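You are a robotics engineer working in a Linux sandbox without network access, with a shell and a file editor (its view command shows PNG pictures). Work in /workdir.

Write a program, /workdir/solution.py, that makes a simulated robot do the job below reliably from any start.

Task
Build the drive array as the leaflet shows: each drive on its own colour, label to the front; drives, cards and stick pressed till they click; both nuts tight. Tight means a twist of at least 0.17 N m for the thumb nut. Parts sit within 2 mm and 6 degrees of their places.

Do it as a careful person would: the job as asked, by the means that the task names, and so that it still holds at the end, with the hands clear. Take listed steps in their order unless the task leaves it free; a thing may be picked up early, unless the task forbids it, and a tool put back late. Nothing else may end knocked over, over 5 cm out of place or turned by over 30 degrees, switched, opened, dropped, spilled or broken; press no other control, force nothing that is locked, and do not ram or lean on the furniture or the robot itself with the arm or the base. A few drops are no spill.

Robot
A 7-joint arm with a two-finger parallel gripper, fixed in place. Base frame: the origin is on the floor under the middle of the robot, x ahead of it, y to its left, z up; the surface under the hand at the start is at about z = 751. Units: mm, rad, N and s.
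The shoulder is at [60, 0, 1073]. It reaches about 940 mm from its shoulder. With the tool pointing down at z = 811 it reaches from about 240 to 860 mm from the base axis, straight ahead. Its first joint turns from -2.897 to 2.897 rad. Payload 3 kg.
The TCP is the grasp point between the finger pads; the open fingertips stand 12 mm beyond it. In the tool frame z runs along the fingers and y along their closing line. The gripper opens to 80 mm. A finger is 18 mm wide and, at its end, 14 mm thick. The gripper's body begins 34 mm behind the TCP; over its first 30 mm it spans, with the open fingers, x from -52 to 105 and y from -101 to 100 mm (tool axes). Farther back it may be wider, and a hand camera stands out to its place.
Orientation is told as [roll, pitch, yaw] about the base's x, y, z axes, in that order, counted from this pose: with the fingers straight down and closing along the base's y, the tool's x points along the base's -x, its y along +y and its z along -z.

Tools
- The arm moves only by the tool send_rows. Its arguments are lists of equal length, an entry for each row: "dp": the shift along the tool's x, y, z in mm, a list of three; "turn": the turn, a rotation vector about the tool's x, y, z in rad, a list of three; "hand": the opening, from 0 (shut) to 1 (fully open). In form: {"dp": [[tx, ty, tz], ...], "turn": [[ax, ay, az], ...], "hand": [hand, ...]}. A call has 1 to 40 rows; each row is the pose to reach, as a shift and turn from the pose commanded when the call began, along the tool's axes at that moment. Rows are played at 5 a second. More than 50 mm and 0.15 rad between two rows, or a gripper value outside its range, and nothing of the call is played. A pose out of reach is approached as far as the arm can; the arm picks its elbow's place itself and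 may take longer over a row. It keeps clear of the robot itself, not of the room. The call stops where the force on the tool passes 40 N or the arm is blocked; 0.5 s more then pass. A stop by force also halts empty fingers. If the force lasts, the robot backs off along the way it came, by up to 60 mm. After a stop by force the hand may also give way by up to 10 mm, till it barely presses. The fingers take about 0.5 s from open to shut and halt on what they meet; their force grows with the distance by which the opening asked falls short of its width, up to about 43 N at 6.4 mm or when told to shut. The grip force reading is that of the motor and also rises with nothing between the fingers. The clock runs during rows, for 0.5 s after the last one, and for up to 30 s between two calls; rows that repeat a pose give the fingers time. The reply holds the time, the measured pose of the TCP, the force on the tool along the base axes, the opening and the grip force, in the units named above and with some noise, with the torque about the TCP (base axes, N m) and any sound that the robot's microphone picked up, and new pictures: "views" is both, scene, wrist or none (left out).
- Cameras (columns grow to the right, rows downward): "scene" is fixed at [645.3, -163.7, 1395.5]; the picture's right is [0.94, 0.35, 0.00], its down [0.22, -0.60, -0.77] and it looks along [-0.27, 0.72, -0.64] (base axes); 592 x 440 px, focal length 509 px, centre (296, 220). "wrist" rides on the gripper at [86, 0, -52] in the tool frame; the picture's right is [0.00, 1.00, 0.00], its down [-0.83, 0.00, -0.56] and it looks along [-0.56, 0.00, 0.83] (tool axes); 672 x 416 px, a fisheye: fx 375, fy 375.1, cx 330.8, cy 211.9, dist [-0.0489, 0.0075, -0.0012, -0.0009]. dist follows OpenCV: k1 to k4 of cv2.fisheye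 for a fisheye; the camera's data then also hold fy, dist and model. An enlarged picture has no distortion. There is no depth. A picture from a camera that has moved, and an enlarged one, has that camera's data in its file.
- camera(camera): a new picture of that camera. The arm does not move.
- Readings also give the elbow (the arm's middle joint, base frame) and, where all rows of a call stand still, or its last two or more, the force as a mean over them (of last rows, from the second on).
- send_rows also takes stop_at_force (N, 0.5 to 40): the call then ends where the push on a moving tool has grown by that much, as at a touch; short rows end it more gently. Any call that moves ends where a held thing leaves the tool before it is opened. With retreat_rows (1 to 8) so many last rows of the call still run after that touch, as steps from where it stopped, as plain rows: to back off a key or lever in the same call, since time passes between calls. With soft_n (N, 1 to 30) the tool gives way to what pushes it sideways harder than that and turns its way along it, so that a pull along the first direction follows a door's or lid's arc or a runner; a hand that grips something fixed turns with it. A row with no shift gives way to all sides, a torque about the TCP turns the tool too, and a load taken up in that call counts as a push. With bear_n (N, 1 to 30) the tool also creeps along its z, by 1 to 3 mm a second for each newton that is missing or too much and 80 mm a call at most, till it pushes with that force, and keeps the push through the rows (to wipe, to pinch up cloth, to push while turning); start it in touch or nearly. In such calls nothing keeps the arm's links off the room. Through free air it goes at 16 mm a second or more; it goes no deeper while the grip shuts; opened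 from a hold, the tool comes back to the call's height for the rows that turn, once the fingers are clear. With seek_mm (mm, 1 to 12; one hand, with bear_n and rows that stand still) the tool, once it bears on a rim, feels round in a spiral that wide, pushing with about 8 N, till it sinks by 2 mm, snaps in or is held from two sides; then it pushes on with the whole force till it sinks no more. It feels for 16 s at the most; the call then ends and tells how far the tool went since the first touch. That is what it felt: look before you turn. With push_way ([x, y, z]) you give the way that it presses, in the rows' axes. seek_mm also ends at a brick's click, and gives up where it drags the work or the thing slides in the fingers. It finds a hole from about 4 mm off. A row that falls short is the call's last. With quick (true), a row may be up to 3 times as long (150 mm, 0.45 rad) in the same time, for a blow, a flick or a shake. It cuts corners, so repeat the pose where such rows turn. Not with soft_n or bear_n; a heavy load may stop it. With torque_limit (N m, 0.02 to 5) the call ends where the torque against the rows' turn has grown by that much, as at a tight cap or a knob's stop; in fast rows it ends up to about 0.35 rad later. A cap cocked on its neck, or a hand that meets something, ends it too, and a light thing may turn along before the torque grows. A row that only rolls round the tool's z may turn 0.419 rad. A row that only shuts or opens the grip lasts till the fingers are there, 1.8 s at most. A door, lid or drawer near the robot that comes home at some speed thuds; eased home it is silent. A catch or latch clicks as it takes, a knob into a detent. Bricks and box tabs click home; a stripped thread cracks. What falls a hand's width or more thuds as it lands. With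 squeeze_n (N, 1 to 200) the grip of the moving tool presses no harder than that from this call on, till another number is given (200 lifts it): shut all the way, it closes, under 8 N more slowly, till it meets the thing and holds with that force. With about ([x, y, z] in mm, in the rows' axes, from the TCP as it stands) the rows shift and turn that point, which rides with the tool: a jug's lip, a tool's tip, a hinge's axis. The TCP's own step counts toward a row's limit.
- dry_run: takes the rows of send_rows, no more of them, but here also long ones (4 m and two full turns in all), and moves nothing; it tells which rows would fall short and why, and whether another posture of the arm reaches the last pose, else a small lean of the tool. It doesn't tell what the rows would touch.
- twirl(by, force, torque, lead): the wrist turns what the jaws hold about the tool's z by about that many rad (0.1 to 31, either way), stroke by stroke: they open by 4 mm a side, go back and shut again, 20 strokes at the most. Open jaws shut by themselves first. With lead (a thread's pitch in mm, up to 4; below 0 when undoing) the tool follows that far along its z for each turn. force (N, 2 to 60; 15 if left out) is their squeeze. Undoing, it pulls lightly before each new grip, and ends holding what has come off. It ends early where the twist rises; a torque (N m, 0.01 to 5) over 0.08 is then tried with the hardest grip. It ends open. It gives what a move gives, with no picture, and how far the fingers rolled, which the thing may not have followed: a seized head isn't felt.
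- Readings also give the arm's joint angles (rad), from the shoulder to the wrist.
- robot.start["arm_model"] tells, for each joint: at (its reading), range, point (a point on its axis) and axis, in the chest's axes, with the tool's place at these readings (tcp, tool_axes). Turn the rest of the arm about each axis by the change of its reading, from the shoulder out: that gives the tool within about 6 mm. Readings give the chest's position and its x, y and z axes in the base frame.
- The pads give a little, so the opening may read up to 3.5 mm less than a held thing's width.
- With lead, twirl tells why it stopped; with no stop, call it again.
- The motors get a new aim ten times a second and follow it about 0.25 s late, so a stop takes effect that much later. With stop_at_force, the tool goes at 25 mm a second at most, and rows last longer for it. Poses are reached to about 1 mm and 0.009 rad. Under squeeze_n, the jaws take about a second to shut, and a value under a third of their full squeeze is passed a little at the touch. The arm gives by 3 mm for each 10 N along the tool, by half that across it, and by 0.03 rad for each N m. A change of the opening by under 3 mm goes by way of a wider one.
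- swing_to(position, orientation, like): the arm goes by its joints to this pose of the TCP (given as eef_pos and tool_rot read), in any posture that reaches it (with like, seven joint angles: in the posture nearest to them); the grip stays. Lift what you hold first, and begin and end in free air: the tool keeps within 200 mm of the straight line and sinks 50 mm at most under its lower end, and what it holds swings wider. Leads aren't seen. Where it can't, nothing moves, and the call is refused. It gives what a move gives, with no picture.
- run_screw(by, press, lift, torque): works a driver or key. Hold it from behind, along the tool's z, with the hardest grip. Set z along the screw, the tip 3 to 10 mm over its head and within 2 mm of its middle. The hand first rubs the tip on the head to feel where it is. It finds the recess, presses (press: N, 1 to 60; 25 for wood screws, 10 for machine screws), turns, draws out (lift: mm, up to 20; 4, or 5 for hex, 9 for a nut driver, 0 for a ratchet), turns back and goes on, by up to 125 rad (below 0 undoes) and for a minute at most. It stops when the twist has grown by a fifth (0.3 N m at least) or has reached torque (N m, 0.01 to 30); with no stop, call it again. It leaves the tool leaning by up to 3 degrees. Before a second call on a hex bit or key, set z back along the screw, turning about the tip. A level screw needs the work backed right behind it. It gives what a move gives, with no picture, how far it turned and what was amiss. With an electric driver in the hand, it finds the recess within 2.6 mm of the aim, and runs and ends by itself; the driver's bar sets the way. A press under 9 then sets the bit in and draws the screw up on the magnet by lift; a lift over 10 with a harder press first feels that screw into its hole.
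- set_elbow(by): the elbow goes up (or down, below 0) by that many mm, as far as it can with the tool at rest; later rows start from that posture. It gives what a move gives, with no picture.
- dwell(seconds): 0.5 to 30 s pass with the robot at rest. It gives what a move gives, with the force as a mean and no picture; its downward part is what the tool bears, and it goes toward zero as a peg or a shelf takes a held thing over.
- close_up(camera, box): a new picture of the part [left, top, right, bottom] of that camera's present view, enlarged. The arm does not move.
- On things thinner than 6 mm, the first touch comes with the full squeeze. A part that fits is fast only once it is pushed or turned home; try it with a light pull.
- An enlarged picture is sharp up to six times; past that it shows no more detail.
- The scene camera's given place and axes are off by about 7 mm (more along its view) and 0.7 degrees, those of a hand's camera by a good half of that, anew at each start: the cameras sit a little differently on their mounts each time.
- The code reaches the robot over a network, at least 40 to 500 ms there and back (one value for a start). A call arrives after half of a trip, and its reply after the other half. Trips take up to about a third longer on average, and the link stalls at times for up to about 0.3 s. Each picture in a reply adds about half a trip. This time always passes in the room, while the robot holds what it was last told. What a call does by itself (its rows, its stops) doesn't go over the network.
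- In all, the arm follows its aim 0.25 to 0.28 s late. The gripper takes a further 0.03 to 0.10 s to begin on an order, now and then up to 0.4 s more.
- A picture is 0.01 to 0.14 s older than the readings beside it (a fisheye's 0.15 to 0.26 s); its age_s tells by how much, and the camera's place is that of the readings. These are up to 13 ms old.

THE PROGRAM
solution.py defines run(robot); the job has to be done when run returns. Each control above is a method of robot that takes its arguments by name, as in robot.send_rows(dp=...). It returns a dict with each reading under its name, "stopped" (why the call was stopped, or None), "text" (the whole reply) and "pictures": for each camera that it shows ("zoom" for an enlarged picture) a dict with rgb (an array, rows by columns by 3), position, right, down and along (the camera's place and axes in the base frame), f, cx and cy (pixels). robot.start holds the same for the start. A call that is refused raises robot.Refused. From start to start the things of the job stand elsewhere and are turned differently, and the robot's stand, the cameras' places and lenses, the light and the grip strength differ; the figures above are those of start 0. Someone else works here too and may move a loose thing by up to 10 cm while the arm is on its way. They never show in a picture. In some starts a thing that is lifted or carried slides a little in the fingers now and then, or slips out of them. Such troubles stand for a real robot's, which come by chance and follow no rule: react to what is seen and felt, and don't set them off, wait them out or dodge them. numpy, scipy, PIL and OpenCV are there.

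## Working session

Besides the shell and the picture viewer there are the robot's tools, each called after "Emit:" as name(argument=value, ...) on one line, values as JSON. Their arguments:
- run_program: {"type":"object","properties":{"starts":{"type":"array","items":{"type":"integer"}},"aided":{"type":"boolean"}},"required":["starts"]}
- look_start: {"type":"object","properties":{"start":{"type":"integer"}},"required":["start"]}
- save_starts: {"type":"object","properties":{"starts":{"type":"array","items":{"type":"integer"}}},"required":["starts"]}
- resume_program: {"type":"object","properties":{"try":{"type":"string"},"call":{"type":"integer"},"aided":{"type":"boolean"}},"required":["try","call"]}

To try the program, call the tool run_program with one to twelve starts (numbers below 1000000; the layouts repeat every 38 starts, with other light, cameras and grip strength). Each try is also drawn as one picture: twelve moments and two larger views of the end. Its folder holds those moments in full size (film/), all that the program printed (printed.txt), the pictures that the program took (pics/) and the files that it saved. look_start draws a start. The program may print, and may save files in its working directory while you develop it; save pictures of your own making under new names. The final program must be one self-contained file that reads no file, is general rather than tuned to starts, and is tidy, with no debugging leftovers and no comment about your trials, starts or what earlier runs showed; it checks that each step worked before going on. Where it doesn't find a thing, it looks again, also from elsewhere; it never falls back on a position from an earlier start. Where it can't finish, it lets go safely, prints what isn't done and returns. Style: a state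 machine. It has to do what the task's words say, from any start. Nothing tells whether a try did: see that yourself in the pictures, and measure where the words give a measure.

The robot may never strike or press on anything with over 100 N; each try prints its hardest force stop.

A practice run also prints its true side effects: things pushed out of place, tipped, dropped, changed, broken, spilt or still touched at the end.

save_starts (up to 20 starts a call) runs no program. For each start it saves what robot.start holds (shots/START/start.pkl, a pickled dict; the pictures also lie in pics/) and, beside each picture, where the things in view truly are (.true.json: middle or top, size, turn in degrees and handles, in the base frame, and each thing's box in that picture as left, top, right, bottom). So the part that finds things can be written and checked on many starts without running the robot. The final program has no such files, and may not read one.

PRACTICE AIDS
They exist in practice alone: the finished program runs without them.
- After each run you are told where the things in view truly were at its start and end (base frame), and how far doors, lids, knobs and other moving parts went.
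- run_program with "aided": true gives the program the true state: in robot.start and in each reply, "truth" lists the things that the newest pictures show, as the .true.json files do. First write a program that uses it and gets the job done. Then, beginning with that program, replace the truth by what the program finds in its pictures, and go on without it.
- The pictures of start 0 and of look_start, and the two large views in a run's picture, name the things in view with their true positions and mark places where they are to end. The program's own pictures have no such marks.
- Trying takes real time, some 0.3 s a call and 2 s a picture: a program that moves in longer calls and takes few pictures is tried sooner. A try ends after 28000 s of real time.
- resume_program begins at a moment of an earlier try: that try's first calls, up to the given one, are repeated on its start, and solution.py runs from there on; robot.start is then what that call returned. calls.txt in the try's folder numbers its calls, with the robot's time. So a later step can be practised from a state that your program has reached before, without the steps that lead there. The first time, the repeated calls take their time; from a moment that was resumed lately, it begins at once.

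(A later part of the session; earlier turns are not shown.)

Emit:
run_program(starts=[41,50,53,65,38,85,105,118], aided=true)

```text
start 41: the program ran to its end; ended at 844 s after 309 calls; force stops 0; side effects: none; picture: runs/046_start41/film.png
truly, at the start (base frame, mm): array chassis middle [362.0, 533.0, 826.0], turned -44.0 degrees; guide comb middle [404.0, 690.0, 782.0], turned -168.0 degrees; long sleeve middle [24.0, 629.0, 780.0], turned -14.0 degrees; guide comb middle [109.0, 770.0, 782.0], turned 133.0 degrees; long sleeve middle [126.0, 507.0, 780.0], turned 5.0 degrees; top plate middle [154.0, 606.0, 762.0], turned -41.0 degrees; black fan middle [233.0, 426.0, 782.0], turned 49.0 degrees; white dust filter middle [615.0, 377.0, 788.0], turned -44.0 degrees; purple cache battery middle [419.0, 241.0, 773.0], turned 167.0 degrees; red array drive middle [245.0, 772.0, 813.0], turned -36.0 degrees; yellow array drive middle [210.0, 723.0, 813.0], turned -36.0 degrees; green array drive middle [263.0, 796.0, 813.0], turned -36.0 degrees; blue array drive middle [228.0, 747.0, 813.0], turned -36.0 degrees; thumb nut middle [69.0, 823.0, 762.0], turned -104.0 degrees; thumb nut middle [493.0, 571.0, 762.0], turned 48.0 degrees; red controller card middle [532.0, 422.0, 790.0], turned -44.0 degrees
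truly, at the end (base frame, mm): array chassis middle [362.0, 533.0, 826.0], turned -44.0 degrees; guide comb middle [404.0, 690.0, 782.0], turned -168.0 degrees; long sleeve middle [24.0, 629.0, 780.0], turned -14.0 degrees; guide comb middle [109.0, 770.0, 782.0], turned 133.0 degrees; long sleeve middle [126.0, 507.0, 780.0], turned 5.0 degrees; top plate middle [154.0, 606.0, 762.0], turned -41.0 degrees; black fan middle [233.0, 426.0, 782.0], turned 49.0 degrees; white dust filter middle [614.0, 376.0, 788.0], turned -44.0 degrees; purple cache battery middle [419.0, 241.0, 773.0], turned 167.0 degrees; red array drive middle [245.0, 772.0, 813.0], turned -36.0 degrees; yellow array drive middle [210.0, 723.0, 813.0], turned -36.0 degrees; green array drive middle [263.0, 796.0, 813.0], turned -36.0 degrees; blue array drive middle [228.0, 747.0, 813.0], turned -36.0 degrees; thumb nut middle [69.0, 823.0, 762.0], turned -104.0 degrees; thumb nut middle [493.0, 571.0, 762.0], turned 48.0 degrees; red controller card middle [531.0, 421.0, 790.0], turned -44.0 degrees
memory card: the hand has no room for it
memory card: the hand has no room for it
memory card: the hand has no room for it
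memory card: the hand has no room for it
memory card: the hand has no room for it
memory card: the hand has no room for it
memory card: the hand has no room for it
Not done: memory card, purple battery, red controller card, dust filter, orange stick, fan, first comb, second comb, first sleeve, second sleeve, green drive, blue drive, yellow drive, red drive, top plate, first thumb nut, second thumb nut
done 0 real 1379s

start 50: the program ran to its end; ended at 1542 s after 591 calls; force stops 0; side effects: none; picture: runs/046_start50/film.png
truly, at the start (base frame, mm): array chassis middle [450.0, 363.0, 826.0], turned -48.0 degrees; guide comb middle [160.0, 626.0, 782.0], turned 9.0 degrees; long sleeve middle [44.0, 606.0, 780.0], turned -10.0 degrees; guide comb middle [308.0, 678.0, 782.0], turned -141.0 degrees; long sleeve middle [175.0, 520.0, 780.0], turned -99.0 degrees; top plate middle [223.0, 368.0, 762.0], turned -130.0 degrees; black fan middle [347.0, 232.0, 782.0], turned -46.0 degrees; white dust filter middle [673.0, 213.0, 788.0], turned -35.0 degrees; purple cache battery middle [453.0, 200.0, 773.0], turned 168.0 degrees; red array drive middle [360.0, 570.0, 813.0], turned -44.0 degrees; yellow array drive middle [319.0, 526.0, 813.0], turned -44.0 degrees; green array drive middle [381.0, 592.0, 813.0], turned -44.0 degrees; blue array drive middle [339.0, 548.0, 813.0], turned -44.0 degrees; thumb nut middle [563.0, 411.0, 762.0], turned -85.0 degrees; thumb nut middle [167.0, 451.0, 762.0], turned -159.0 degrees; red controller card middle [584.0, 245.0, 790.0], turned -35.0 degrees
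truly, at the end (base frame, mm): array chassis middle [450.0, 363.0, 826.0], turned -48.0 degrees; guide comb middle [160.0, 626.0, 782.0], turned 9.0 degrees; long sleeve middle [44.0, 606.0, 780.0], turned -10.0 degrees; guide comb middle [308.0, 678.0, 782.0], turned -141.0 degrees; long sleeve middle [175.0, 520.0, 780.0], turned -99.0 degrees; top plate middle [223.0, 368.0, 762.0], turned -130.0 degrees; black fan middle [347.0, 232.0, 782.0], turned -46.0 degrees; white dust filter middle [673.0, 213.0, 788.0], turned -35.0 degrees; purple cache battery middle [453.0, 200.0, 773.0], turned 168.0 degrees; red array drive middle [360.0, 570.0, 813.0], turned -44.0 degrees; yellow array drive middle [319.0, 526.0, 813.0], turned -44.0 degrees; green array drive middle [381.0, 592.0, 813.0], turned -44.0 degrees; blue array drive middle [339.0, 548.0, 813.0], turned -44.0 degrees; thumb nut middle [563.0, 411.0, 762.0], turned -85.0 degrees; thumb nut middle [167.0, 451.0, 762.0], turned -159.0 degrees; red controller card middle [584.0, 245.0, 790.0], turned -35.0 degrees
memory card: no grip takes it to its seat
memory card: no grip takes it to its seat
memory card: the fingers did not close on it
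memory card: no grip takes it to its seat
memory card: no grip takes it to its seat
memory card: it is not at its seat
done 1 real 1693s

start 53: the program ran to its end; ended at 1331 s after 474 calls; force stops 0; side effects: none; picture: runs/046_start53/film.png
truly, at the start (base frame, mm): array chassis middle [468.0, 468.0, 826.0], turned -23.0 degrees; guide comb middle [214.0, 748.0, 782.0], turned 95.0 degrees; long sleeve middle [118.0, 613.0, 780.0], turned 176.0 degrees; guide comb middle [42.0, 569.0, 782.0], turned 135.0 degrees; long sleeve middle [199.0, 584.0, 780.0], turned 20.0 degrees; top plate middle [177.0, 472.0, 762.0], turned 66.0 degrees; black fan middle [459.0, 212.0, 782.0], turned -144.0 degrees; white dust filter middle [678.0, 265.0, 788.0], turned -51.0 degrees; purple cache battery middle [390.0, 335.0, 773.0], turned -143.0 degrees; red array drive middle [304.0, 652.0, 813.0], turned -51.0 degrees; yellow array drive middle [258.0, 614.0, 813.0], turned -51.0 degrees; green array drive middle [328.0, 671.0, 813.0], turned -51.0 degrees; blue array drive middle [281.0, 633.0, 813.0], turned -51.0 degrees; thumb nut middle [325.0, 374.0, 762.0], turned 119.0 degrees; thumb nut middle [397.0, 159.0, 762.0], turned -169.0 degrees; red controller card middle [601.0, 320.0, 790.0], turned -51.0 degrees
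truly, at the end (base frame, mm): array chassis middle [468.0, 468.0, 826.0], turned -23.0 degrees; guide comb middle [214.0, 748.0, 782.0], turned 95.0 degrees; long sleeve middle [118.0, 613.0, 780.0], turned 176.0 degrees; guide comb middle [42.0, 569.0, 782.0], turned 135.0 degrees; long sleeve middle [199.0, 584.0, 780.0], turned 20.0 degrees; top plate middle [177.0, 472.0, 762.0], turned 66.0 degrees; black fan middle [459.0, 212.0, 782.0], turned -144.0 degrees; white dust filter middle [673.0, 261.0, 788.0], turned -51.0 degrees; purple cache battery middle [390.0, 335.0, 773.0], turned -143.0 degrees; red array drive middle [304.0, 652.0, 813.0], turned -51.0 degrees; yellow array drive middle [258.0, 614.0, 813.0], turned -51.0 degrees; green array drive middle [328.0, 671.0, 813.0], turned -51.0 degrees; blue array drive middle [281.0, 633.0, 813.0], turned -51.0 degrees; thumb nut middle [325.0, 374.0, 762.0], turned 119.0 degrees; thumb nut middle [397.0, 159.0, 762.0], turned -169.0 degrees; red controller card middle [596.0, 315.0, 790.0], turned -51.0 degrees
memory card: the hand has no room for it
memory card: the fingers did not close on it
memory card: the fingers did not close on it
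memory card: no grip takes it to its seat
done 1 real 1553s

start 65: the program ran to its end; ended at 1362 s after 598 calls; force stops 0; side effects: none; picture: runs/046_start65/film.png
truly, at the start (base frame, mm): array chassis middle [592.0, 166.0, 826.0], turned -91.0 degrees; guide comb middle [651.0, 487.0, 782.0], turned 141.0 degrees; long sleeve middle [696.0, 578.0, 780.0], turned 139.0 degrees; guide comb middle [528.0, 555.0, 782.0], turned -80.0 degrees; long sleeve middle [436.0, 560.0, 780.0], turned -16.0 degrees; top plate middle [450.0, 406.0, 762.0], turned -65.0 degrees; black fan middle [407.0, 68.0, 782.0], turned -170.0 degrees; white dust filter middle [577.0, -102.0, 788.0], turned -90.0 degrees; purple cache battery middle [465.0, 223.0, 773.0], turned -152.0 degrees; red array drive middle [623.0, 365.0, 813.0], turned -89.0 degrees; yellow array drive middle [563.0, 363.0, 813.0], turned -89.0 degrees; green array drive middle [653.0, 365.0, 813.0], turned -89.0 degrees; blue array drive middle [593.0, 364.0, 813.0], turned -89.0 degrees; thumb nut middle [710.0, 207.0, 762.0], turned -135.0 degrees; thumb nut middle [682.0, 5.0, 762.0], turned -89.0 degrees; red controller card middle [552.0, -11.0, 790.0], turned -90.0 degrees
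truly, at the end (base frame, mm): array chassis middle [592.0, 166.0, 826.0], turned -91.0 degrees; guide comb middle [651.0, 487.0, 782.0], turned 141.0 degrees; long sleeve middle [696.0, 578.0, 780.0], turned 139.0 degrees; guide comb middle [528.0, 555.0, 782.0], turned -80.0 degrees; long sleeve middle [436.0, 560.0, 780.0], turned -16.0 degrees; top plate middle [450.0, 406.0, 762.0], turned -65.0 degrees; black fan middle [407.0, 68.0, 782.0], turned -170.0 degrees; white dust filter middle [577.0, -102.0, 788.0], turned -90.0 degrees; purple cache battery middle [465.0, 223.0, 773.0], turned -152.0 degrees; red array drive middle [623.0, 365.0, 813.0], turned -89.0 degrees; yellow array drive middle [563.0, 363.0, 813.0], turned -89.0 degrees; green array drive middle [653.0, 365.0, 813.0], turned -89.0 degrees; blue array drive middle [593.0, 364.0, 813.0], turned -89.0 degrees; thumb nut middle [710.0, 207.0, 762.0], turned -135.0 degrees; thumb nut middle [682.0, 5.0, 762.0], turned -89.0 degrees; red controller card middle [552.0, -11.0, 790.0], turned -90.0 degrees
memory card: it has left the fingers
memory card: no grip takes it to its seat
memory card: no grip takes it to its seat
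memory card: no grip takes it to its seat
memory card: no grip takes it to its seat
memory card: no grip takes it to its seat
memory card: no grip takes it to its seat
Not done: memory card, purple battery, red controller card, dust filter, orange stick, fan, first comb, second comb, first sleeve, second sleeve, green drive, blue drive, yellow drive, red drive, top plate, first thumb nut, second thumb nut
done 0 real 1688s

start 38: the program ran to its end; ended at 1206 s after 497 calls; force stops 0; side effects: none; picture: runs/046_start38/film.png
truly, at the start (base frame, mm): array chassis middle [462.0, 450.0, 826.0], turned 50.0 degrees; guide comb middle [57.0, 611.0, 782.0], turned -148.0 degrees; long sleeve middle [323.0, 765.0, 780.0], turned -59.0 degrees; guide comb middle [412.0, 690.0, 782.0], turned 44.0 degrees; long sleeve middle [253.0, 652.0, 780.0], turned 103.0 degrees; top plate middle [201.0, 512.0, 762.0], turned -53.0 degrees; black fan middle [405.0, 227.0, 782.0], turned -41.0 degrees; white dust filter middle [679.0, 310.0, 788.0], turned -45.0 degrees; purple cache battery middle [502.0, 266.0, 773.0], turned 16.0 degrees; red array drive middle [353.0, 607.0, 813.0], turned -61.0 degrees; yellow array drive middle [301.0, 578.0, 813.0], turned -61.0 degrees; green array drive middle [380.0, 621.0, 813.0], turned -61.0 degrees; blue array drive middle [327.0, 593.0, 813.0], turned -61.0 degrees; thumb nut middle [480.0, 194.0, 762.0], turned -153.0 degrees; thumb nut middle [305.0, 375.0, 762.0], turned 141.0 degrees; red controller card middle [597.0, 357.0, 790.0], turned -45.0 degrees
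truly, at the end (base frame, mm): array chassis middle [462.0, 450.0, 826.0], turned 50.0 degrees; guide comb middle [57.0, 611.0, 782.0], turned -148.0 degrees; long sleeve middle [323.0, 765.0, 780.0], turned -59.0 degrees; guide comb middle [412.0, 690.0, 782.0], turned 44.0 degrees; top plate middle [201.0, 512.0, 762.0], turned -53.0 degrees; black fan middle [405.0, 227.0, 782.0], turned -41.0 degrees; white dust filter middle [679.0, 309.0, 788.0], turned -45.0 degrees; purple cache battery middle [421.0, 344.0, 787.0], turned 50.0 degrees; red array drive middle [353.0, 607.0, 813.0], turned -61.0 degrees; yellow array drive middle [301.0, 578.0, 813.0], turned -61.0 degrees; green array drive middle [380.0, 621.0, 813.0], turned -61.0 degrees; blue array drive middle [327.0, 593.0, 813.0], turned -61.0 degrees; thumb nut middle [480.0, 194.0, 762.0], turned -153.0 degrees; thumb nut middle [305.0, 375.0, 762.0], turned 141.0 degrees; red controller card middle [597.0, 357.0, 790.0], turned -45.0 degrees; teal memory module middle [707.0, 378.0, 754.0], turned 34.0 degrees
memory card: the hand has no room for it
memory card: the hand has no room for it
memory card: the hand has no room for it
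memory card: the hand has no room for it
memory card: the hand has no room for it
memory card: the hand has no room for it
memory card: the hand has no room for it
memory card: the hand has no room for it
memory card: the hand has no room for it
memory card: the fingers did not close on it
Not done: memory card, red controller card, dust filter, orange stick, fan, first comb, second comb, first sleeve, second sleeve, green drive, blue drive, yellow drive, red drive, top plate, first thumb nut, second thumb nut
done 1 real 1661s

start 85: the program ran to its end; ended at 680 s after 329 calls; force stops 0; side effects: none; picture: runs/046_start85/film.png
truly, at the start (base frame, mm): array chassis middle [400.0, 394.0, 826.0], turned 141.0 degrees; guide comb middle [-30.0, 569.0, 782.0], turned 91.0 degrees; long sleeve middle [84.0, 686.0, 780.0], turned 134.0 degrees; guide comb middle [221.0, 704.0, 782.0], turned 28.0 degrees; long sleeve middle [272.0, 636.0, 780.0], turned 127.0 degrees; top plate middle [84.0, 404.0, 762.0], turned 44.0 degrees; black fan middle [390.0, 199.0, 782.0], turned -101.0 degrees; white dust filter middle [614.0, 206.0, 788.0], turned -42.0 degrees; purple cache battery middle [296.0, 327.0, 773.0], turned -99.0 degrees; red array drive middle [181.0, 569.0, 813.0], turned -52.0 degrees; yellow array drive middle [134.0, 532.0, 813.0], turned -52.0 degrees; green array drive middle [204.0, 588.0, 813.0], turned -52.0 degrees; blue array drive middle [157.0, 550.0, 813.0], turned -52.0 degrees; thumb nut middle [85.0, 600.0, 762.0], turned -157.0 degrees; thumb nut middle [249.0, 263.0, 762.0], turned 25.0 degrees; red controller card middle [529.0, 249.0, 790.0], turned -42.0 degrees
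truly, at the end (base frame, mm): array chassis middle [400.0, 394.0, 826.0], turned 141.0 degrees; guide comb middle [-30.0, 569.0, 782.0], turned 91.0 degrees; long sleeve middle [84.0, 686.0, 780.0], turned 134.0 degrees; guide comb middle [221.0, 704.0, 782.0], turned 28.0 degrees; long sleeve middle [272.0, 636.0, 780.0], turned 127.0 degrees; top plate middle [84.0, 404.0, 762.0], turned 44.0 degrees; black fan middle [390.0, 199.0, 782.0], turned -101.0 degrees; white dust filter middle [614.0, 206.0, 788.0], turned -42.0 degrees; purple cache battery middle [296.0, 327.0, 773.0], turned -99.0 degrees; red array drive middle [181.0, 569.0, 813.0], turned -52.0 degrees; yellow array drive middle [134.0, 532.0, 813.0], turned -52.0 degrees; green array drive middle [204.0, 588.0, 813.0], turned -52.0 degrees; blue array drive middle [157.0, 550.0, 813.0], turned -52.0 degrees; thumb nut middle [85.0, 600.0, 762.0], turned -157.0 degrees; thumb nut middle [249.0, 263.0, 762.0], turned 25.0 degrees; red controller card middle [529.0, 249.0, 790.0], turned -42.0 degrees
memory card: it is not where it was sought
memory card: it is not where it was sought
memory card: it is not where it was sought
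memory card: it is not where it was sought
memory card: it is not where it was sought
memory card: it is not where it was sought
done 1 real 1111s

start 105: the program ran to its end; ended at 525 s after 224 calls; force stops 0; side effects: none; picture: runs/046_start105/film.png
truly, at the start (base frame, mm): array chassis middle [494.0, 446.0, 826.0], turned -25.0 degrees; guide comb middle [388.0, 639.0, 782.0], turned 177.0 degrees; long sleeve middle [48.0, 524.0, 780.0], turned -153.0 degrees; guide comb middle [118.0, 658.0, 782.0], turned -82.0 degrees; top plate middle [177.0, 433.0, 762.0], turned 74.0 degrees; black fan middle [375.0, 229.0, 782.0], turned -106.0 degrees; white dust filter middle [692.0, 244.0, 788.0], turned -51.0 degrees; purple cache battery middle [497.0, 200.0, 773.0], turned -134.0 degrees; red array drive middle [284.0, 571.0, 813.0], turned -43.0 degrees; yellow array drive middle [243.0, 527.0, 813.0], turned -43.0 degrees; green array drive middle [304.0, 592.0, 813.0], turned -43.0 degrees; blue array drive middle [264.0, 549.0, 813.0], turned -43.0 degrees; thumb nut middle [154.0, 592.0, 762.0], turned -165.0 degrees; thumb nut middle [528.0, 129.0, 762.0], turned -71.0 degrees; red controller card middle [615.0, 299.0, 790.0], turned -51.0 degrees; teal memory module middle [664.0, 278.0, 773.0], turned -51.0 degrees
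truly, at the end (base frame, mm): array chassis middle [494.0, 446.0, 826.0], turned -25.0 degrees; guide comb middle [388.0, 639.0, 782.0], turned 177.0 degrees; long sleeve middle [48.0, 524.0, 780.0], turned -153.0 degrees; guide comb middle [118.0, 658.0, 782.0], turned -82.0 degrees; long sleeve middle [301.0, 691.0, 780.0], turned -66.0 degrees; top plate middle [177.0, 433.0, 762.0], turned 74.0 degrees; black fan middle [375.0, 229.0, 782.0], turned -106.0 degrees; white dust filter middle [692.0, 244.0, 788.0], turned -51.0 degrees; purple cache battery middle [497.0, 200.0, 773.0], turned -134.0 degrees; red array drive middle [284.0, 571.0, 813.0], turned -43.0 degrees; yellow array drive middle [243.0, 527.0, 813.0], turned -43.0 degrees; green array drive middle [304.0, 592.0, 813.0], turned -43.0 degrees; blue array drive middle [264.0, 549.0, 813.0], turned -43.0 degrees; thumb nut middle [154.0, 592.0, 762.0], turned -165.0 degrees; thumb nut middle [528.0, 129.0, 762.0], turned -71.0 degrees; red controller card middle [615.0, 299.0, 790.0], turned -51.0 degrees
memory card: it is not where it was sought
done 1 real 863s

start 118: the program ran to its end; ended at 938 s after 372 calls; force stops 0; side effects: none; picture: runs/046_start118/film.png
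truly, at the start (base frame, mm): array chassis middle [403.0, 454.0, 826.0], turned -47.0 degrees; guide comb middle [111.0, 704.0, 782.0], turned 125.0 degrees; long sleeve middle [300.0, 361.0, 780.0], turned 114.0 degrees; guide comb middle [196.0, 778.0, 782.0], turned -154.0 degrees; top plate middle [128.0, 546.0, 762.0], turned 21.0 degrees; black fan middle [491.0, 128.0, 782.0], turned -172.0 degrees; white dust filter middle [600.0, 233.0, 788.0], turned -61.0 degrees; purple cache battery middle [353.0, 302.0, 773.0], turned -112.0 degrees; red array drive middle [303.0, 629.0, 813.0], turned -45.0 degrees; yellow array drive middle [261.0, 587.0, 813.0], turned -45.0 degrees; green array drive middle [324.0, 650.0, 813.0], turned -45.0 degrees; blue array drive middle [282.0, 608.0, 813.0], turned -45.0 degrees; thumb nut middle [388.0, 205.0, 762.0], turned -58.0 degrees; thumb nut middle [535.0, 496.0, 762.0], turned -103.0 degrees; red controller card middle [534.0, 301.0, 790.0], turned -61.0 degrees; teal memory module middle [578.0, 272.0, 773.0], turned -61.0 degrees
truly, at the end (base frame, mm): array chassis middle [403.0, 454.0, 826.0], turned -47.0 degrees; guide comb middle [111.0, 704.0, 782.0], turned 125.0 degrees; long sleeve middle [300.0, 361.0, 780.0], turned 114.0 degrees; guide comb middle [196.0, 778.0, 782.0], turned -154.0 degrees; top plate middle [128.0, 546.0, 762.0], turned 21.0 degrees; black fan middle [491.0, 128.0, 782.0], turned -172.0 degrees; white dust filter middle [599.0, 233.0, 788.0], turned -61.0 degrees; purple cache battery middle [353.0, 302.0, 773.0], turned -112.0 degrees; red array drive middle [303.0, 629.0, 813.0], turned -45.0 degrees; yellow array drive middle [261.0, 587.0, 813.0], turned -45.0 degrees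; green array drive middle [324.0, 650.0, 813.0], turned -45.0 degrees; blue array drive middle [282.0, 608.0, 813.0], turned -45.0 degrees; thumb nut middle [388.0, 205.0, 762.0], turned -58.0 degrees; thumb nut middle [535.0, 496.0, 762.0], turned -103.0 degrees; red controller card middle [533.0, 300.0, 790.0], turned -61.0 degrees; teal memory module middle [293.0, 551.0, 765.0], turned 121.0 degrees
memory card: it has left the fingers
memory card: the hand has no room for it
memory card: the hand has no room for it
memory card: the hand has no room for it
memory card: the hand has no room for it
memory card: the hand has no room for it
memory card: the hand has no room for it
Not done: memory card, purple battery, red controller card, dust filter, orange stick, fan, first comb, second comb, first sleeve, second sleeve, green drive, blue drive, yellow drive, red drive, top plate, first thumb nut, second thumb nut
done 0 real 1548s
```

```bash
cd /workdir; cp -r src tmp/src_ctx15a; for s in 50 65; do echo == $s; grep -E "plan |TROUBLE|DROPPED|study|TRUTH" runs/046_start$s/log.txt | cut -c1-190 | head -60; done
```

```text
== 50
    plan 1.3 w68 lean7 pad [ 0.  0. 22.] [80. 76.] True z14   
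DROPPED memory card rise 72.0 tilt0.33 search
    fit 6 study memory q0.86 [59, 118, 125] d [ -5.  -23.7  17.1] r[-106.2   48.7   85.1] -> mid [635.7 256.4 763. ] z[ 0.98  0.07 -0.18] s0.17
    plan 12.7 w30 lean90 pad [ -9.8 -29.   15. ] [35.5 44. ] False z2 FALLEN [-1.  -0.1 -0.2]>[-1.  0.  0.]  
    fit 12 study memory q0.89 [125, 125, 125] d [ 0.3 -0.2  1.2] r[   0.8   -0.4 -180. ] -> mid [516.3  78.9 753.4] z[ 1.   -0.    0.01] s0.06
    plan 30.5 w68 lean60 pad [-11.1   0.   25. ] [80. 76.] False z0 FALLEN [-1.  0.  0.]>[-0.3  0.   1. ]  
    fit 18 study memory q0.86 [118, 111, 125] d [-3.1 -0.9 -1.2] r[ 25.9  -0.1 178.1] -> mid [499.9 408.6 764.7] z[-0.54  0.01  0.84] s0.06
    plan 29.1 w68 lean38 pad [ 0.   0.  37.3] [80. 76.] False z0 FALLEN [-0.5  0.   0.8]>[-0.3 -0.   1. ]  
    fit 24 study memory q0.83 [116, 125, 118] d [-8.3 -0.1 -2.4] r[ 50.1   1.  172.4] -> mid [552.5 279.9 762.1] z[0.75 0.01 0.66] s0.05
    plan 30.1 w68 lean30 pad [11.1  0.  13. ] [80. 76.] False z0 FALLEN [0.7 0.  0.7]>[ 0.3 -0.   1. ]  
    fit 30 study memory q0.79 [118, 111, 125] d [ 2.8  0.2 -0.7] r[  0.1 -17.4  -0.1] -> mid [479.7 429.9 764.7] z[-0.55 -0.    0.84] s0.12
    plan 29.1 w68 lean52 pad [ 0.   0.  37.3] [80. 76.] False z0 FALLEN [-0.6 -0.   0.8]>[-0.3  0.   1. ]  
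    fit 36 study memory q0.86 [118, 125, 125] d [-7.1 -0.5 -2. ] r[ 43.2  -0.  174.7] -> mid [561.9 342.9 763.1] z[-0.69  0.    0.72] s0.05
    plan 31.8 w68 lean60 pad [11.1  0.  13. ] [77. 76.] False z0 FALLEN [0.7 0.  0.7]>[ 0.3 -0.   1. ]  
TROUBLE memory card: no grip takes it to its seat
    fit 42 study memory q0.90 [118, 41, 125] d [ 0.2  1.7 -1.3] r[-0.1 -9.3  0. ] -> mid [518.7 386.4 764.5] z[-0.43  0.    0.9 ] s0.14
    plan 7.1 w68 lean21 pad [ 0.  0. 29.] [80. 76.] False z0   
TROUBLE memory card: no grip takes it to its seat
    fit 48 study memory q0.78 [109, 125, 118] d [-0.   0.3  2.8] r[-14.   -0.2 179.4] -> mid [341.4 433.1 768.4] z[-0.42 -0.    0.91] s0.20
    plan 5.9 w68 lean7 pad [ 8.8  0.  25. ] [80. 76.] False z0   
TROUBLE memory card: the fingers did not close on it
    fit 52 study memory q0.86 [125, 79, 125] d [ -0.5 -13.3  -3.9] r[ 1.3 11.5  2.1] -> mid [328.9 425.3 764. ] z[0.61 0.   0.8 ] s0.15
    plan 8.9 w68 lean15 pad [-9.8  0.  11.7] [80. 76.] False z0 FALLEN [-0.6 -0.   0.8]>[-0.3  0.   1. ]  
TROUBLE memory card: no grip takes it to its seat
    fit 58 study memory q0.92 [125, 118, 125] d [-4.7 -0.8 -1.5] r[-0.2 20.8  0.1] -> mid [339.  435.1 764. ] z[0.6 0.  0.8] s0.06
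    plan 8.6 w68 lean15 pad [-9.8  0.  18.3] [80. 76.] False z0 FALLEN [-0.6 -0.   0.8]>[-0.3  0.   1. ]  
TROUBLE memory card: no grip takes it to its seat
    fit 64 study memory q0.80 [106, 46, 34] d [ 5.9 -0.2 -2.5] r[ -0.5   0.2 179.9] -> mid [342.8 431.7 762.6] z[0.27 0.   0.96] s0.10
    plan -15.0 w68 lean0 pad [-7.7  0.  33.6] [80. 76.] True z14   
TROUBLE memory card: it is not at its seat
    fit 75 study memory q0.84 [102, 107, 102] d [-0.2 -0.   1.4] r[  15.8   -0.  -179.3] -> mid [397.  456.3 781.8] z[ 0.17 -0.    0.98] s0.07
    plan 1.9 w68 lean7 pad [ 0.  0. 22.] [80. 76.] True z14   
== 65
    plan 1.5 w68 lean7 pad [ 0.  0. 22.] [80. 76.] True z14   
DROPPED memory card swing 0.4 tilt0.00 search
    fit 5 study memory q0.87 [124, 109, 124] d [-16.8 -20.8  20.7] r[  0.8 118.8  -0.3] -> mid [649.3  74.  770.2] z[ 0.88 -0.   -0.48] s0.06
    plan 39.3 w68 lean68 pad [10.5  0.  11.7] [80. 76.] False z1 FALLEN [ 0.9  0.  -0.5]>[ 0.7 -0.   0.8]  
    fit 11 study memory q0.94 [117, 125, 125] d [ 1.5 -0.8 -1.3] r[-13.1   0.1 179.5] -> mid [663.5 104.7 762.2] z[ 0.76 -0.    0.65] s0.08
    plan 30.0 w68 lean45 pad [-11.5   0.   16.6] [80. 76.] False z1 FALLEN [-0.8 -0.   0.6]>[-0.3  0.   1. ]  
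    fit 17 study memory q0.96 [117, 124, 124] d [-10.7  -0.1  -3.3] r[ 55.1   0.2 171.3] -> mid [664.4 105.5 761.6] z[-0.79 -0.    0.62] s0.07
    plan 30.1 w68 lean45 pad [-11.5   0.   16.6] [80. 76.] False z1 FALLEN [-0.8 -0.   0.6]>[-0.3  0.   1. ]  
    fit 23 study memory q0.93 [102, 124, 124] d [-15.7  -1.2  -4.4] r[ 0.  44.9  0. ] -> mid [668.2 106.5 760. ] z[ 0.88 -0.    0.48] s0.06
    plan 31.5 w68 lean45 pad [11.5  0.  11.7] [80. 76.] False z1 FALLEN [ 0.9 -0.   0.5]>[ 0.3 -0.   1. ]  
TROUBLE memory card: it has left the fingers
    fit 29 study memory q0.90 [121, 125, 125] d [0.2 0.3 0.1] r[  0.1  -1.  179.9] -> mid [683.1 105.6 753.4] z[-1.   -0.   -0.01] s0.10
    plan 10.8 w68 lean83 pad [-8.8  0.  10.7] [80. 80.] False z2 FALLEN [-1.  0.  0.]>[-1.  0.  0.]  
    fit 35 study memory q0.89 [125, 110, 125] d [0.1 0.5 1.2] r[-0.1 -0.3 -0.2] -> mid [ 422.  -109.   753.6] z[-1. -0.  0.] s0.13
    plan 34.1 w68 lean75 pad [-9.8  0.  18.3] [80.  73.5] False z1 FALLEN [-1. -0.  0.]>[-0.5  0.   0.9]  
    fit 41 study memory q0.95 [118, 124, 125] d [-8.3 -0.3 -4.9] r[ 0.2 28.8  0.1] -> mid [665.3  75.7 760.3] z[ 0.84 -0.01  0.54] s0.11
    plan 30.0 w68 lean52 pad [-11.4   0.   16.7] [80. 76.] False z1 FALLEN [-0.8  0.   0.5]>[-0.3  0.   1. ]  
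TROUBLE memory card: no grip takes it to its seat
    fit 47 study memory q0.83 [118, 125, 125] d [-2.3  1.1 -0.9] r[ 0.3 16.2  0.1] -> mid [659.5 104.5 765. ] z[-0.54  0.01  0.84] s0.15
    plan 29.7 w68 lean30 pad [11.1  0.  25. ] [80. 76.] False z1 FALLEN [ 0.5 -0.   0.8]>[ 0.3 -0.   1. ]  
TROUBLE memory card: no grip takes it to its seat
    fit 53 study memory q0.94 [102, 124, 124] d [14.8  0.  -4.5] r[  67.6   -0.4 -166.7] -> mid [667.2  75.5 759.7] z[-0.87  0.01  0.49] s0.06
    plan 30.2 w68 lean52 pad [-11.4   0.   16.7] [80. 76.] False z1 FALLEN [-0.9  0.   0.5]>[-0.3  0.   1. ]  
TROUBLE memory card: no grip takes it to its seat
    fit 59 study memory q0.88 [118, 125, 125] d [-8.4  0.7 -2.7] r[ -49.     0.3 -173. ] -> mid [662.7 104.8 762.3] z[-0.74  0.01  0.67] s0.12
    plan 29.9 w68 lean45 pad [-11.5   0.   25. ] [80. 76.] False z1 FALLEN [-0.7 -0.   0.7]>[-0.3  0.   1. ]  
TROUBLE memory card: no grip takes it to its seat
    fit 65 study memory q0.85 [125, 125, 125] d [-5.5  1.4 -1.7] r[ 39.1   0.3 175.6] -> mid [660.6  74.  763.6] z[-0.66 -0.    0.75] s0.12
    plan 29.1 w68 lean52 pad [ 0.   0.  37.3] [80. 76.] False z1 FALLEN [ 0.7 -0.   0.8]>[ 0.3 -0.   1. ]  
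TROUBLE memory card: no grip takes it to its seat
    fit 71 study memory q0.89 [118, 124, 125] d [12.4 -0.7 -3.4] r[ -0.4 -41.    0.3] -> mid [665.   74.8 760.9] z[ 0.84 -0.01  0.54] s0.08
    plan 30.2 w68 lean52 pad [-11.4   0.   16.7] [80. 76.] False z1 FALLEN [-0.8  0.   0.5]>[-0.3  0.   1. ]  
TROUBLE memory card: no grip takes it to its seat
TROUBLE Not done: memory card, purple battery, red controller card, dust filter, orange stick, fan, first comb, second comb, first sleeve, second sleeve, green drive, blue drive, yellow driv
```

```bash
cd /workdir; awk '/fit 11 study/,/fit 23 study/' runs/046_start65/log.txt | cut -c1-220 | head -60; echo; awk '/fit 18 study/,/fit 24 study/' runs/046_start50/log.txt | cut -c1-220 | head -30
```

```text
    fit 11 study memory q0.94 [117, 125, 125] d [ 1.5 -0.8 -1.3] r[-13.1   0.1 179.5] -> mid [663.5 104.7 762.2] z[ 0.76 -0.    0.65] s0.08
    fit 12 loose memory q0.91 [125] d [ 0.2  0.  -0.2] r[ 0.1 -0.2 -0.2]  s0.11
    fit 13 loose memory q0.74 [125, 102] d [-0.1 -0.   0.3] r[ 0.  -0.7  0.2]  s0.08
    fit 14 loose memory q0.91 [102] d [-0.5  0.1  0. ] r[-0.   0.1 -0. ]  s0.17
    plan 30.0 w68 lean45 pad [-11.5   0.   16.6] [80. 76.] False z1 FALLEN [-0.8 -0.   0.6]>[-0.3  0.   1. ]  
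#156 pic46 pick  (615s)
    #157 send_ 3  t353 F [0.07, -0.02, 0.05] Q [0.04, -0.02, -0.02] o 79.9  
    #158 send_ 8  t355 F [-0.06, -0.06, 0.1] Q [-0.04, -0.01, -0.02] o 79.9  
    #163 send_ 3  t361 F [0.12, -0.26, 0.14] Q [-0.03, 0.0, -0.03] o 66.4  
#163 pic46 lift  (623s)
    fit 15 held memory q0.94 [111, 16] d [ 1.1  0.2 -0.4] r[ 0.  -1.2  0.2] nom q0.94 [ 0.5  0.2 -0.5] SURE s0.17
#167 pic48 carry  (629s)
#170 pic48 examine  (638s)
    fit 16 held memory q0.89 [110, 98] d [-0.7  0.  -0.5] r[-0.1  0.4  0.3] nom q0.89 [-0.7  0.  -0.5] SURE s0.06
#173 pic50 park  (644s)
    #174 swing 0  t380 F [-0.5, 0.5, 1.1] Q [-0.01, -0.01, 0.04] o 66.4 rel [-50.4  -0.1 177. ] r[0.1 0.1 0.3] 
    #175 send_ 11 {'stop_at_force': 5} t387 F [-0.1, -0.2, -1.0] Q [0.0, 0.0, 0.01] o 66.4 rel [-8.8 -0.7 29.5] r[-0.2 -0.1  0.1] 
    #176 send_ 4 {'stop_at_force': 3} t388 F [-0.2, 0.0, -0.1] Q [0.02, -0.02, -0.01] o 66.4 rel [-3.9  0.9 12.8] r[-0.2 -0.1  0.1] 
    #177 send_ 2 {'stop_at_force': 3} t389 F [0.0, 0.9, -0.9] Q [0.0, 0.0, 0.02] o 66.4 rel [-1.7 -0.7  6.4] r[-0.1 -0.2  0.2] 
    #178 send_ 14 {'stop_at_force': 3} t392 F [-0.1, -0.4, 0.4] Q [0.0, 0.03, -0.04] o 66.4 rel [ 0.9 -0.4 -0.1] r[-0.1 -0.2  0.2] STOP
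    #179 send_ 3  t393 F [0.2, 0.19, -0.12] Q [0.0, 0.0, -0.01] o 76.6 rel [ 0.9 -0.4 -0.1] r[-0.1 -0.2  0.2] 
#180 pic50 locate memory card (661s)
    fit 17 study memory q0.96 [117, 124, 124] d [-10.7  -0.1  -3.3] r[ 55.1   0.2 171.3] -> mid [664.4 105.5 761.6] z[-0.79 -0.    0.62] s0.07
    fit 18 loose memory q0.98 [125] d [-0.1  0.2 -0.2] r[-0.1  0.3 -0.4]  s0.12
    fit 19 loose memory q0.79 [125, 102] d [-0.  -0.1  0.3] r[-0.3  0.6 -0.4]  s0.08
    fit 20 loose memory q0.91 [101] d [0.6 0.2 0.2] r[ 0.4 -0.1 -0. ]  s0.16
    plan 30.1 w68 lean45 pad [-11.5   0.   16.6] [80. 76.] False z1 FALLEN [-0.8 -0.   0.6]>[-0.3  0.   1. ]  
#197 pic55 pick  (749s)
    #198 send_ 3  t450 F [-0.06, 0.09, -0.11] Q [0.0, -0.01, 0.03] o 79.9  
    #199 send_ 8  t452 F [0.06, -0.14, -0.06] Q [-0.02, -0.05, -0.01] o 79.9  
    #204 send_ 3  t458 F [0.08, -0.08, 0.11] Q [0.0, 0.0, 0.0] o 66.6  
#204 pic55 lift  (754s)
    fit 21 held memory q0.97 [112, 7] d [ 0.8 -0.  -0.2] r[-0.6 -0.3  0.1] nom q0.95 [ 0.3 -0.  -0.3] s0.20
#208 pic57 carry  (760s)
#211 pic57 examine  (769s)
    fit 22 held memory q0.81 [112, 96] d [-0.5 -0.2 -0.4] r[-0.5  1.4 -0. ] nom q0.78 [-0.2 -0.2 -0.4] SURE s0.08
#214 pic59 park  (775s)
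    #215 swing 0  t477 F [-0.5, 0.5, -0.6] Q [0.01, -0.04, -0.01] o 66.6 rel [-50.7   0.6 176.7] r[-0.1 -0.2  0.1] 
    #216 send_ 11 {'stop_at_force': 5} t483 F [0.6, 0.6, -0.1] Q [-0.01, 0.01, 0.0] o 66.6 rel [-7.4  0.8 29.6] r[-0.1 -0.1  0.1] 
    #217 send_ 4 {'stop_at_force': 3} t485 F [1.1, 0.2, 0.1] Q [0.0, -0.03, -0.01] o 66.6 rel [-4.4 -0.5 13.7] r[-0.1 -0.1  0.1] 
    #218 send_ 2 {'stop_at_force': 3} t486 F [0.3, 0.5, 0.3] Q [0.0, 0.0, -0.03] o 66.6 rel [-2.1 -1.2  5.7] r[-0.1 -0.1  0.1] 
    #219 send_ 14 {'stop_at_force': 3} t488 F [-0.2, -0.1, 0.6] Q [-0.05, 0.0, -0.01] o 66.6 rel [-0.7 -1.4 -0.8] r[-0.1 -0.1  0.1] STOP
    #220 send_ 3  t490 F [-0.14, 0.29, 0.14] Q [0.01, 0.0, -0.03] o 76.5 rel [-0.7 -1.4 -0.8] r[-0.1 -0.1  0.1] 
#221 pic59 locate memory card (790s)
    fit 23 study memory q0.93 [102, 124, 124] d [-15.7  -1.2  -4.4] r[ 0.  44.9  0. ] -> mid [668.2 106.5 760. ] z[ 0.88 -0.    0.48] s0.06

    fit 18 study memory q0.86 [118, 111, 125] d [-3.1 -0.9 -1.2] r[ 25.9  -0.1 178.1] -> mid [499.9 408.6 764.7] z[-0.54  0.01  0.84] s0.06
    fit 19 loose memory q0.93 [125] d [-0.1 -0.2 -0. ] r[-0.1  0.3  0.6]  s0.18
    fit 20 loose memory q0.89 [125, 118] d [-0.1  0.1  0.2] r[-0.3  0.2 -0.1]  s0.11
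    fit 21 loose memory q0.94 [118] d [0.4 0.2 0. ] r[ 0.1 -0.2 -0. ]  s0.14
    plan 29.1 w68 lean38 pad [ 0.   0.  37.3] [80. 76.] False z0 FALLEN [-0.5  0.   0.8]>[-0.3 -0.   1. ]  
#196 pic55 pick  (790s)
    #197 send_ 3  t498 F [-0.08, -0.1, -0.2] Q [-0.01, -0.03, 0.02] o 80.1  
    #198 send_ 8  t500 F [-0.13, -0.05, -0.03] Q [0.02, 0.0, 0.04] o 80.1  
    #203 send_ 3  t507 F [-0.02, 0.11, -0.06] Q [0.02, 0.01, 0.01] o 66.3  
#203 pic55 lift  (795s)
    fit 22 held memory q0.83 [100, 69] d [-0.2 -0.   0.1] r[-0.1  0.1 -0.3] nom q0.83 [-0.2 -0.   0.1] SURE s0.12
#207 pic57 carry  (802s)
#209 pic57 examine  (810s)
    fit 23 held memory q0.85 [100, 115] d [-1.4 -0.1  0.3] r[ 0.   2.4 -0.3] nom q0.77 [-0.6 -0.   0.1] SURE s0.20
#212 pic59 park  (815s)
    #213 swing 0  t529 F [0.6, 0.2, 0.4] Q [0.0, 0.0, -0.02] o 66.3 rel [-51.7   0.8 177.6] r[ 0.   0.1 -0.3] 
    #214 send_ 11 {'stop_at_force': 5} t536 F [0.4, -0.5, 0.4] Q [0.01, 0.06, -0.02] o 66.3 rel [-8.4  1.  28.1] r[-0.   0.1 -0.2] 
    #215 send_ 4 {'stop_at_force': 3} t538 F [-0.2, -0.5, 0.0] Q [-0.02, 0.03, 0.0] o 66.3 rel [-4.1  0.1 14.5] r[-0.   0.1 -0.2] 
    #216 send_ 2 {'stop_at_force': 3} t539 F [-0.1, -0.3, -0.7] Q [-0.01, 0.0, 0.02] o 66.3 rel [-1.4  0.3  5.8] r[-0.   0.1 -0.2] 
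    #217 send_ 14 {'stop_at_force': 3} t542 F [-0.9, -0.4, 0.5] Q [-0.03, 0.01, 0.0] o 66.3 rel [0.4 0.1 0.5] r[-0.   0.1 -0.2] STOP
    #218 send_ 3  t544 F [0.3, 0.12, 0.0] Q [0.0, -0.06, -0.02] o 76.6 rel [0.4 0.1 0.5] r[-0.   0.1 -0.2] 
#219 pic59 locate memory card (827s)
    fit 24 study memory q0.83 [116, 125, 118] d [-8.3 -0.1 -2.4] r[ 50.1   1.  172.4] -> mid [552.5 279.9 762.1] z[0.75 0.01 0.66] s0.05
```

```bash
cd /workdir; for s in 41 38 118 53 85; do echo == $s; grep -E "plan |TROUBLE|DROPPED|study|shove|make_room" runs/046_start$s/log.txt | cut -c1-150 | sed 's/ d \[.*->/ ->/' | head -32; done
```

```text
== 41
    plan 1.7 w68 lean0 pad [ 0.   0.  25.5] [80. 76.] True z14   
DROPPED memory card rise 151.0 tilt0.00 search
    fit 5 study memory q0.82 [125, 110, 51] -> mid [572.9 423.8 759.2] z[1.   0.01 0.  ] s0.05
TROUBLE memory card: the hand has no room for it
#109 pic36 make_room  (529s)
    fit 8 study memory q0.89 [105, 125, 110] -> mid [572.7 423.8 759.3] z[1.   0.01 0.01] s0.17
TROUBLE memory card: the hand has no room for it
#142 pic47 make_room  (671s)
    fit 11 study memory q0.85 [125, 125, 118] -> mid [572.5 423.8 759.2] z[ 1.    0.01 -0.01] s0.17
TROUBLE memory card: the hand has no room for it
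#175 pic58 make_room  (816s)
    fit 14 study memory q0.81 [125, 125, 125] -> mid [572.5 424.1 759.2] z[-1.   -0.01  0.01] s0.06
TROUBLE memory card: the hand has no room for it
#209 pic69 make_room  (963s)
    fit 17 study memory q0.82 [125, 125, 125] -> mid [572.5 423.9 759.2] z[ 1.    0.01 -0.01] s0.05
TROUBLE memory card: the hand has no room for it
#242 pic80 make_room  (1098s)
    fit 20 study memory q0.83 [125, 125, 125] -> mid [572.6 423.8 759.8] z[-1.   -0.01  0.01] s0.05
TROUBLE memory card: the hand has no room for it
#275 pic91 make_room  (1233s)
    fit 23 study memory q0.84 [125, 110, 51] -> mid [572.7 423.9 759.2] z[ 1.    0.01 -0.  ] s0.05
TROUBLE memory card: the hand has no room for it
TROUBLE Not done: memory card, purple battery, red controller card, dust filter, orange stick, fan, first comb, second comb, first sleeve, second slee
== 38
    plan 1.8 w68 lean7 pad [ 0.   0.  25.5] [80. 76.] True z14   
DROPPED memory card rise 141.9 tilt0.35 search
    fit 5 study memory q0.83 [125, 125, 125] -> mid [657.1 374.8 761.8] z[ 0.99 -0.11 -0.03] s0.11
TROUBLE memory card: the hand has no room for it
#112 pic36 make_room  (488s)
#112 pic36 shove  (517s)
    fit 8 study memory q0.90 [125, 121, 125] -> mid [682.1 394.7 756.3] z[ 0.99 -0.09  0.07] s0.06
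TROUBLE memory card: the hand has no room for it
#157 pic47 make_room  (653s)
    plan 0.4 w34 lean7 pad [ 0.   0.  25.5] [47.5 41.5] True z14   
    fit 18 study memory q0.89 [121, 125, 117] -> mid [682.  394.9 756.5] z[-0.99  0.1   0.08] s0.12
TROUBLE memory card: the hand has no room for it
#229 pic68 make_room  (867s)
    fit 21 study memory q0.89 [125, 114, 125] -> mid [682.2 394.6 756.2] z[ 0.99 -0.1   0.07] s0.06
TROUBLE memory card: the hand has no room for it
#265 pic79 make_room  (1016s)
    fit 24 study memory q0.88 [125, 113, 125] -> mid [682.2 394.7 756.6] z[-0.99  0.09  0.08] s0.12
TROUBLE memory card: the hand has no room for it
#298 pic90 make_room  (1142s)
    fit 27 study memory q0.88 [125, 113, 125] -> mid [682.2 394.5 756.8] z[-0.99  0.1   0.07] s0.06
TROUBLE memory card: the hand has no room for it
#331 pic101 make_room  (1267s)
    fit 30 study memory q0.90 [125, 125, 114] -> mid [682.1 394.8 756.4] z[ 0.99 -0.1   0.08] s0.05
TROUBLE memory card: the hand has no room for it
#365 pic112 make_room  (1405s)
    fit 33 study memory q0.89 [125, 120, 125] -> mid [682.2 394.8 756.2] z[-0.99  0.1   0.07] s0.05
TROUBLE memory card: the hand has no room for it
#399 pic123 make_room  (1500s)
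    fit 36 study memory q0.89 [125, 125, 110] -> mid [682.  394.7 756.5] z[ 0.99 -0.1   0.09] s0.13
TROUBLE memory card: the hand has no room for it
#432 pic134 make_room  (1579s)
#432 pic134 shove  (1591s)
== 118
    plan 2.2 w68 lean7 pad [ 0.   0.  25.5] [80. 76.] True z14   
DROPPED memory card swing 0.0 tilt0.00 search
    fit 5 study memory q0.84 [109, 125, 56] -> mid [583.8 262.2 762. ] z[ 0.97  0.   -0.24] s0.05
    plan 14.3 w68 lean75 pad [-9.8  0.  11.7] [80. 80.] False z7 FALLEN [-1.  -0.  -0.2]>[-1.   0.  -0.2]  
    fit 11 study memory q0.91 [118, 125, 125] -> mid [212.8 409.7 753.2] z[-1.   -0.    0.01] s0.10
    plan 34.3 w68 lean60 pad [11.1  0.  25. ] [80. 76.] False z0 FALLEN [ 1.  0. -0.]>[0.5 0.  0.9]  
TROUBLE memory card: it has left the fingers
    fit 17 study memory q0.86 [118, 118, 122] -> mid [292.6 550.7 764.3] z[0.58 0.   0.81] s0.15
TROUBLE memory card: the hand has no room for it
#203 pic59 make_room  (802s)
    fit 20 study memory q0.92 [118, 111, 120] -> mid [292.6 550.7 764.2] z[-0.58 -0.    0.81] s0.05
TROUBLE memory card: the hand has no room for it
#236 pic70 make_room  (946s)
    fit 23 study memory q0.96 [111, 86, 125] -> mid [292.6 550.8 764.3] z[ 0.58 -0.01  0.81] s0.05
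TROUBLE memory card: the hand has no room for it
#270 pic81 make_room  (1110s)
    fit 26 study memory q0.90 [125, 66, 125] -> mid [292.6 550.7 764. ] z[-0.58  0.01  0.81] s0.14
TROUBLE memory card: the hand has no room for it
#303 pic92 make_room  (1253s)
    fit 29 study memory q0.96 [118, 111, 122] -> mid [292.6 550.7 764.2] z[-0.57 -0.01  0.82] s0.05
TROUBLE memory card: the hand has no room for it
#338 pic103 make_room  (1406s)
    fit 32 study memory q0.89 [125, 66, 125] -> mid [292.5 550.9 764.3] z[-0.58  0.01  0.82] s0.15
TROUBLE memory card: the hand has no room for it
TROUBLE Not done: memory card, purple battery, red controller card, dust filter, orange stick, fan, first comb, second comb, first sleeve, second slee
== 53
    plan 1.2 w68 lean0 pad [ 0.  0. 22.] [80. 76.] True z14   
DROPPED memory card rise 25.9 tilt0.00 search
    fit 5 study memory q0.86 [125, 118, 125] -> mid [640.7 306.3 761.8] z[ 0.98  0.   -0.19] s0.05
    plan 12.0 w68 lean82 pad [-8.8  0.  10.7] [80. 80.] False z2 FALLEN [-1.   0.  -0.2]>[-1.  0.  0.]  
    fit 11 study memory q0.87 [118, 125, 125] -> mid [267.5 328.4 753.4] z[ 1.    0.01 -0.01] s0.19
TROUBLE memory card: the hand has no room for it
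#151 pic45 make_room  (624s)
    fit 14 study memory q0.92 [118, 125, 125] -> mid [267.7 328.3 753.5] z[ 1.   -0.    0.01] s0.05
    plan 39.2 w68 lean68 pad [-10.5   0.   25. ] [80. 76.] False z1 FALLEN [-1.  0.  0.]>[-0.7 -0.   0.8]  
TROUBLE memory card: the fingers did not close on it
    fit 18 study memory q0.92 [118, 125, 125] -> mid [238.3 327.9 753.9] z[-1.   -0.    0.01] s0.21
    plan 34.3 w68 lean45 pad [-11.5   0.   25. ] [80. 76.] False z1 FALLEN [-1.  0.  0.]>[-0.5 -0.   0.9]  
    fit 24 study memory q0.88 [117, 125, 125] -> mid [440.1 557.5 762.8] z[ 0.74 -0.    0.68] s0.06
    plan 9.1 w68 lean38 pad [-11.4   0.   18.3] [80. 76.] False z1 FALLEN [-0.7 -0.   0.7]>[-0.3 -0.   1. ]  
TROUBLE memory card: the fingers did not close on it
    fit 28 study memory q0.94 [101, 109, 124] -> mid [445.5 561.8 759.9] z[ 0.88 -0.    0.47] s0.06
    plan 34.7 w68 lean52 pad [-11.4   0.   18.3] [80. 76.] False z1 FALLEN [-0.9  0.   0.5]>[-0.5 -0.   0.9]  
    fit 34 study memory q0.85 [117, 124, 125] -> mid [439.7 556.3 762.7] z[0.74 0.   0.68] s0.06
    plan 9.4 w68 lean38 pad [11.4  0.  11.7] [80. 76.] False z1 FALLEN [0.7 0.  0.7]>[0.3 0.  1. ]  
    fit 40 study memory q0.85 [117, 125, 125] -> mid [440.6 557.4 762.5] z[0.74 0.   0.67] s0.11
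    plan 9.1 w68 lean38 pad [-11.4   0.   18.3] [80. 76.] False z1 FALLEN [-0.7 -0.   0.7]>[-0.3 -0.   1. ]  
    fit 46 study memory q0.86 [125, 125, 117] -> mid [495.3 534.  763. ] z[ 0.73 -0.    0.69] s0.06
    plan 7.9 w68 lean30 pad [-11.1   0.   11.7] [80. 76.] False z1 FALLEN [-0.7  0.   0.7]>[-0.3  0.   1. ]  
TROUBLE memory card: no grip takes it to its seat
    fit 52 study memory q0.92 [97, 125, 125] -> mid [338.6 488.1 765.7] z[-0.41  0.    0.91] s0.07
    plan -8.5 w68 lean15 pad [-9.8  0.  25. ] [80. 76.] True z14   
== 85
    plan 1.5 w68 lean0 pad [ 0.  0. 22.] [77. 76.] True z14   
DROPPED memory card swing 0.9 tilt0.00 search
    fit 5 study memory q0.57 [122, 37, 118] -> mid [464.8 302.  795.4] z[-0.51  0.   -0.86] s0.15
TROUBLE memory card: it is not where it was sought
    fit 9 study memory q0.53 [122, 35, 118] -> NONE s0.14
TROUBLE memory card: it is not where it was sought
    fit 11 study memory q0.41 [43, 112, 125] -> NONE s0.26
TROUBLE memory card: it is not where it was sought
    fit 13 study memory q0.41 [58, 125, 103] -> NONE s0.10
TROUBLE memory card: it is not where it was sought
    fit 15 study memory q0.51 [63, 125, 43] -> NONE s0.11
TROUBLE memory card: it is not where it was sought
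    fit 17 study memory q0.48 [125, 106, 123] -> NONE s0.19
TROUBLE memory card: it is not where it was sought
    fit 19 study memory q0.58 [105, 107, 108] -> mid [469.8 306.2 783.2] z[0.1  0.08 0.99] s0.18
    plan 1.9 w68 lean0 pad [ 0.  0. 22.] [80. 76.] True z14   
```

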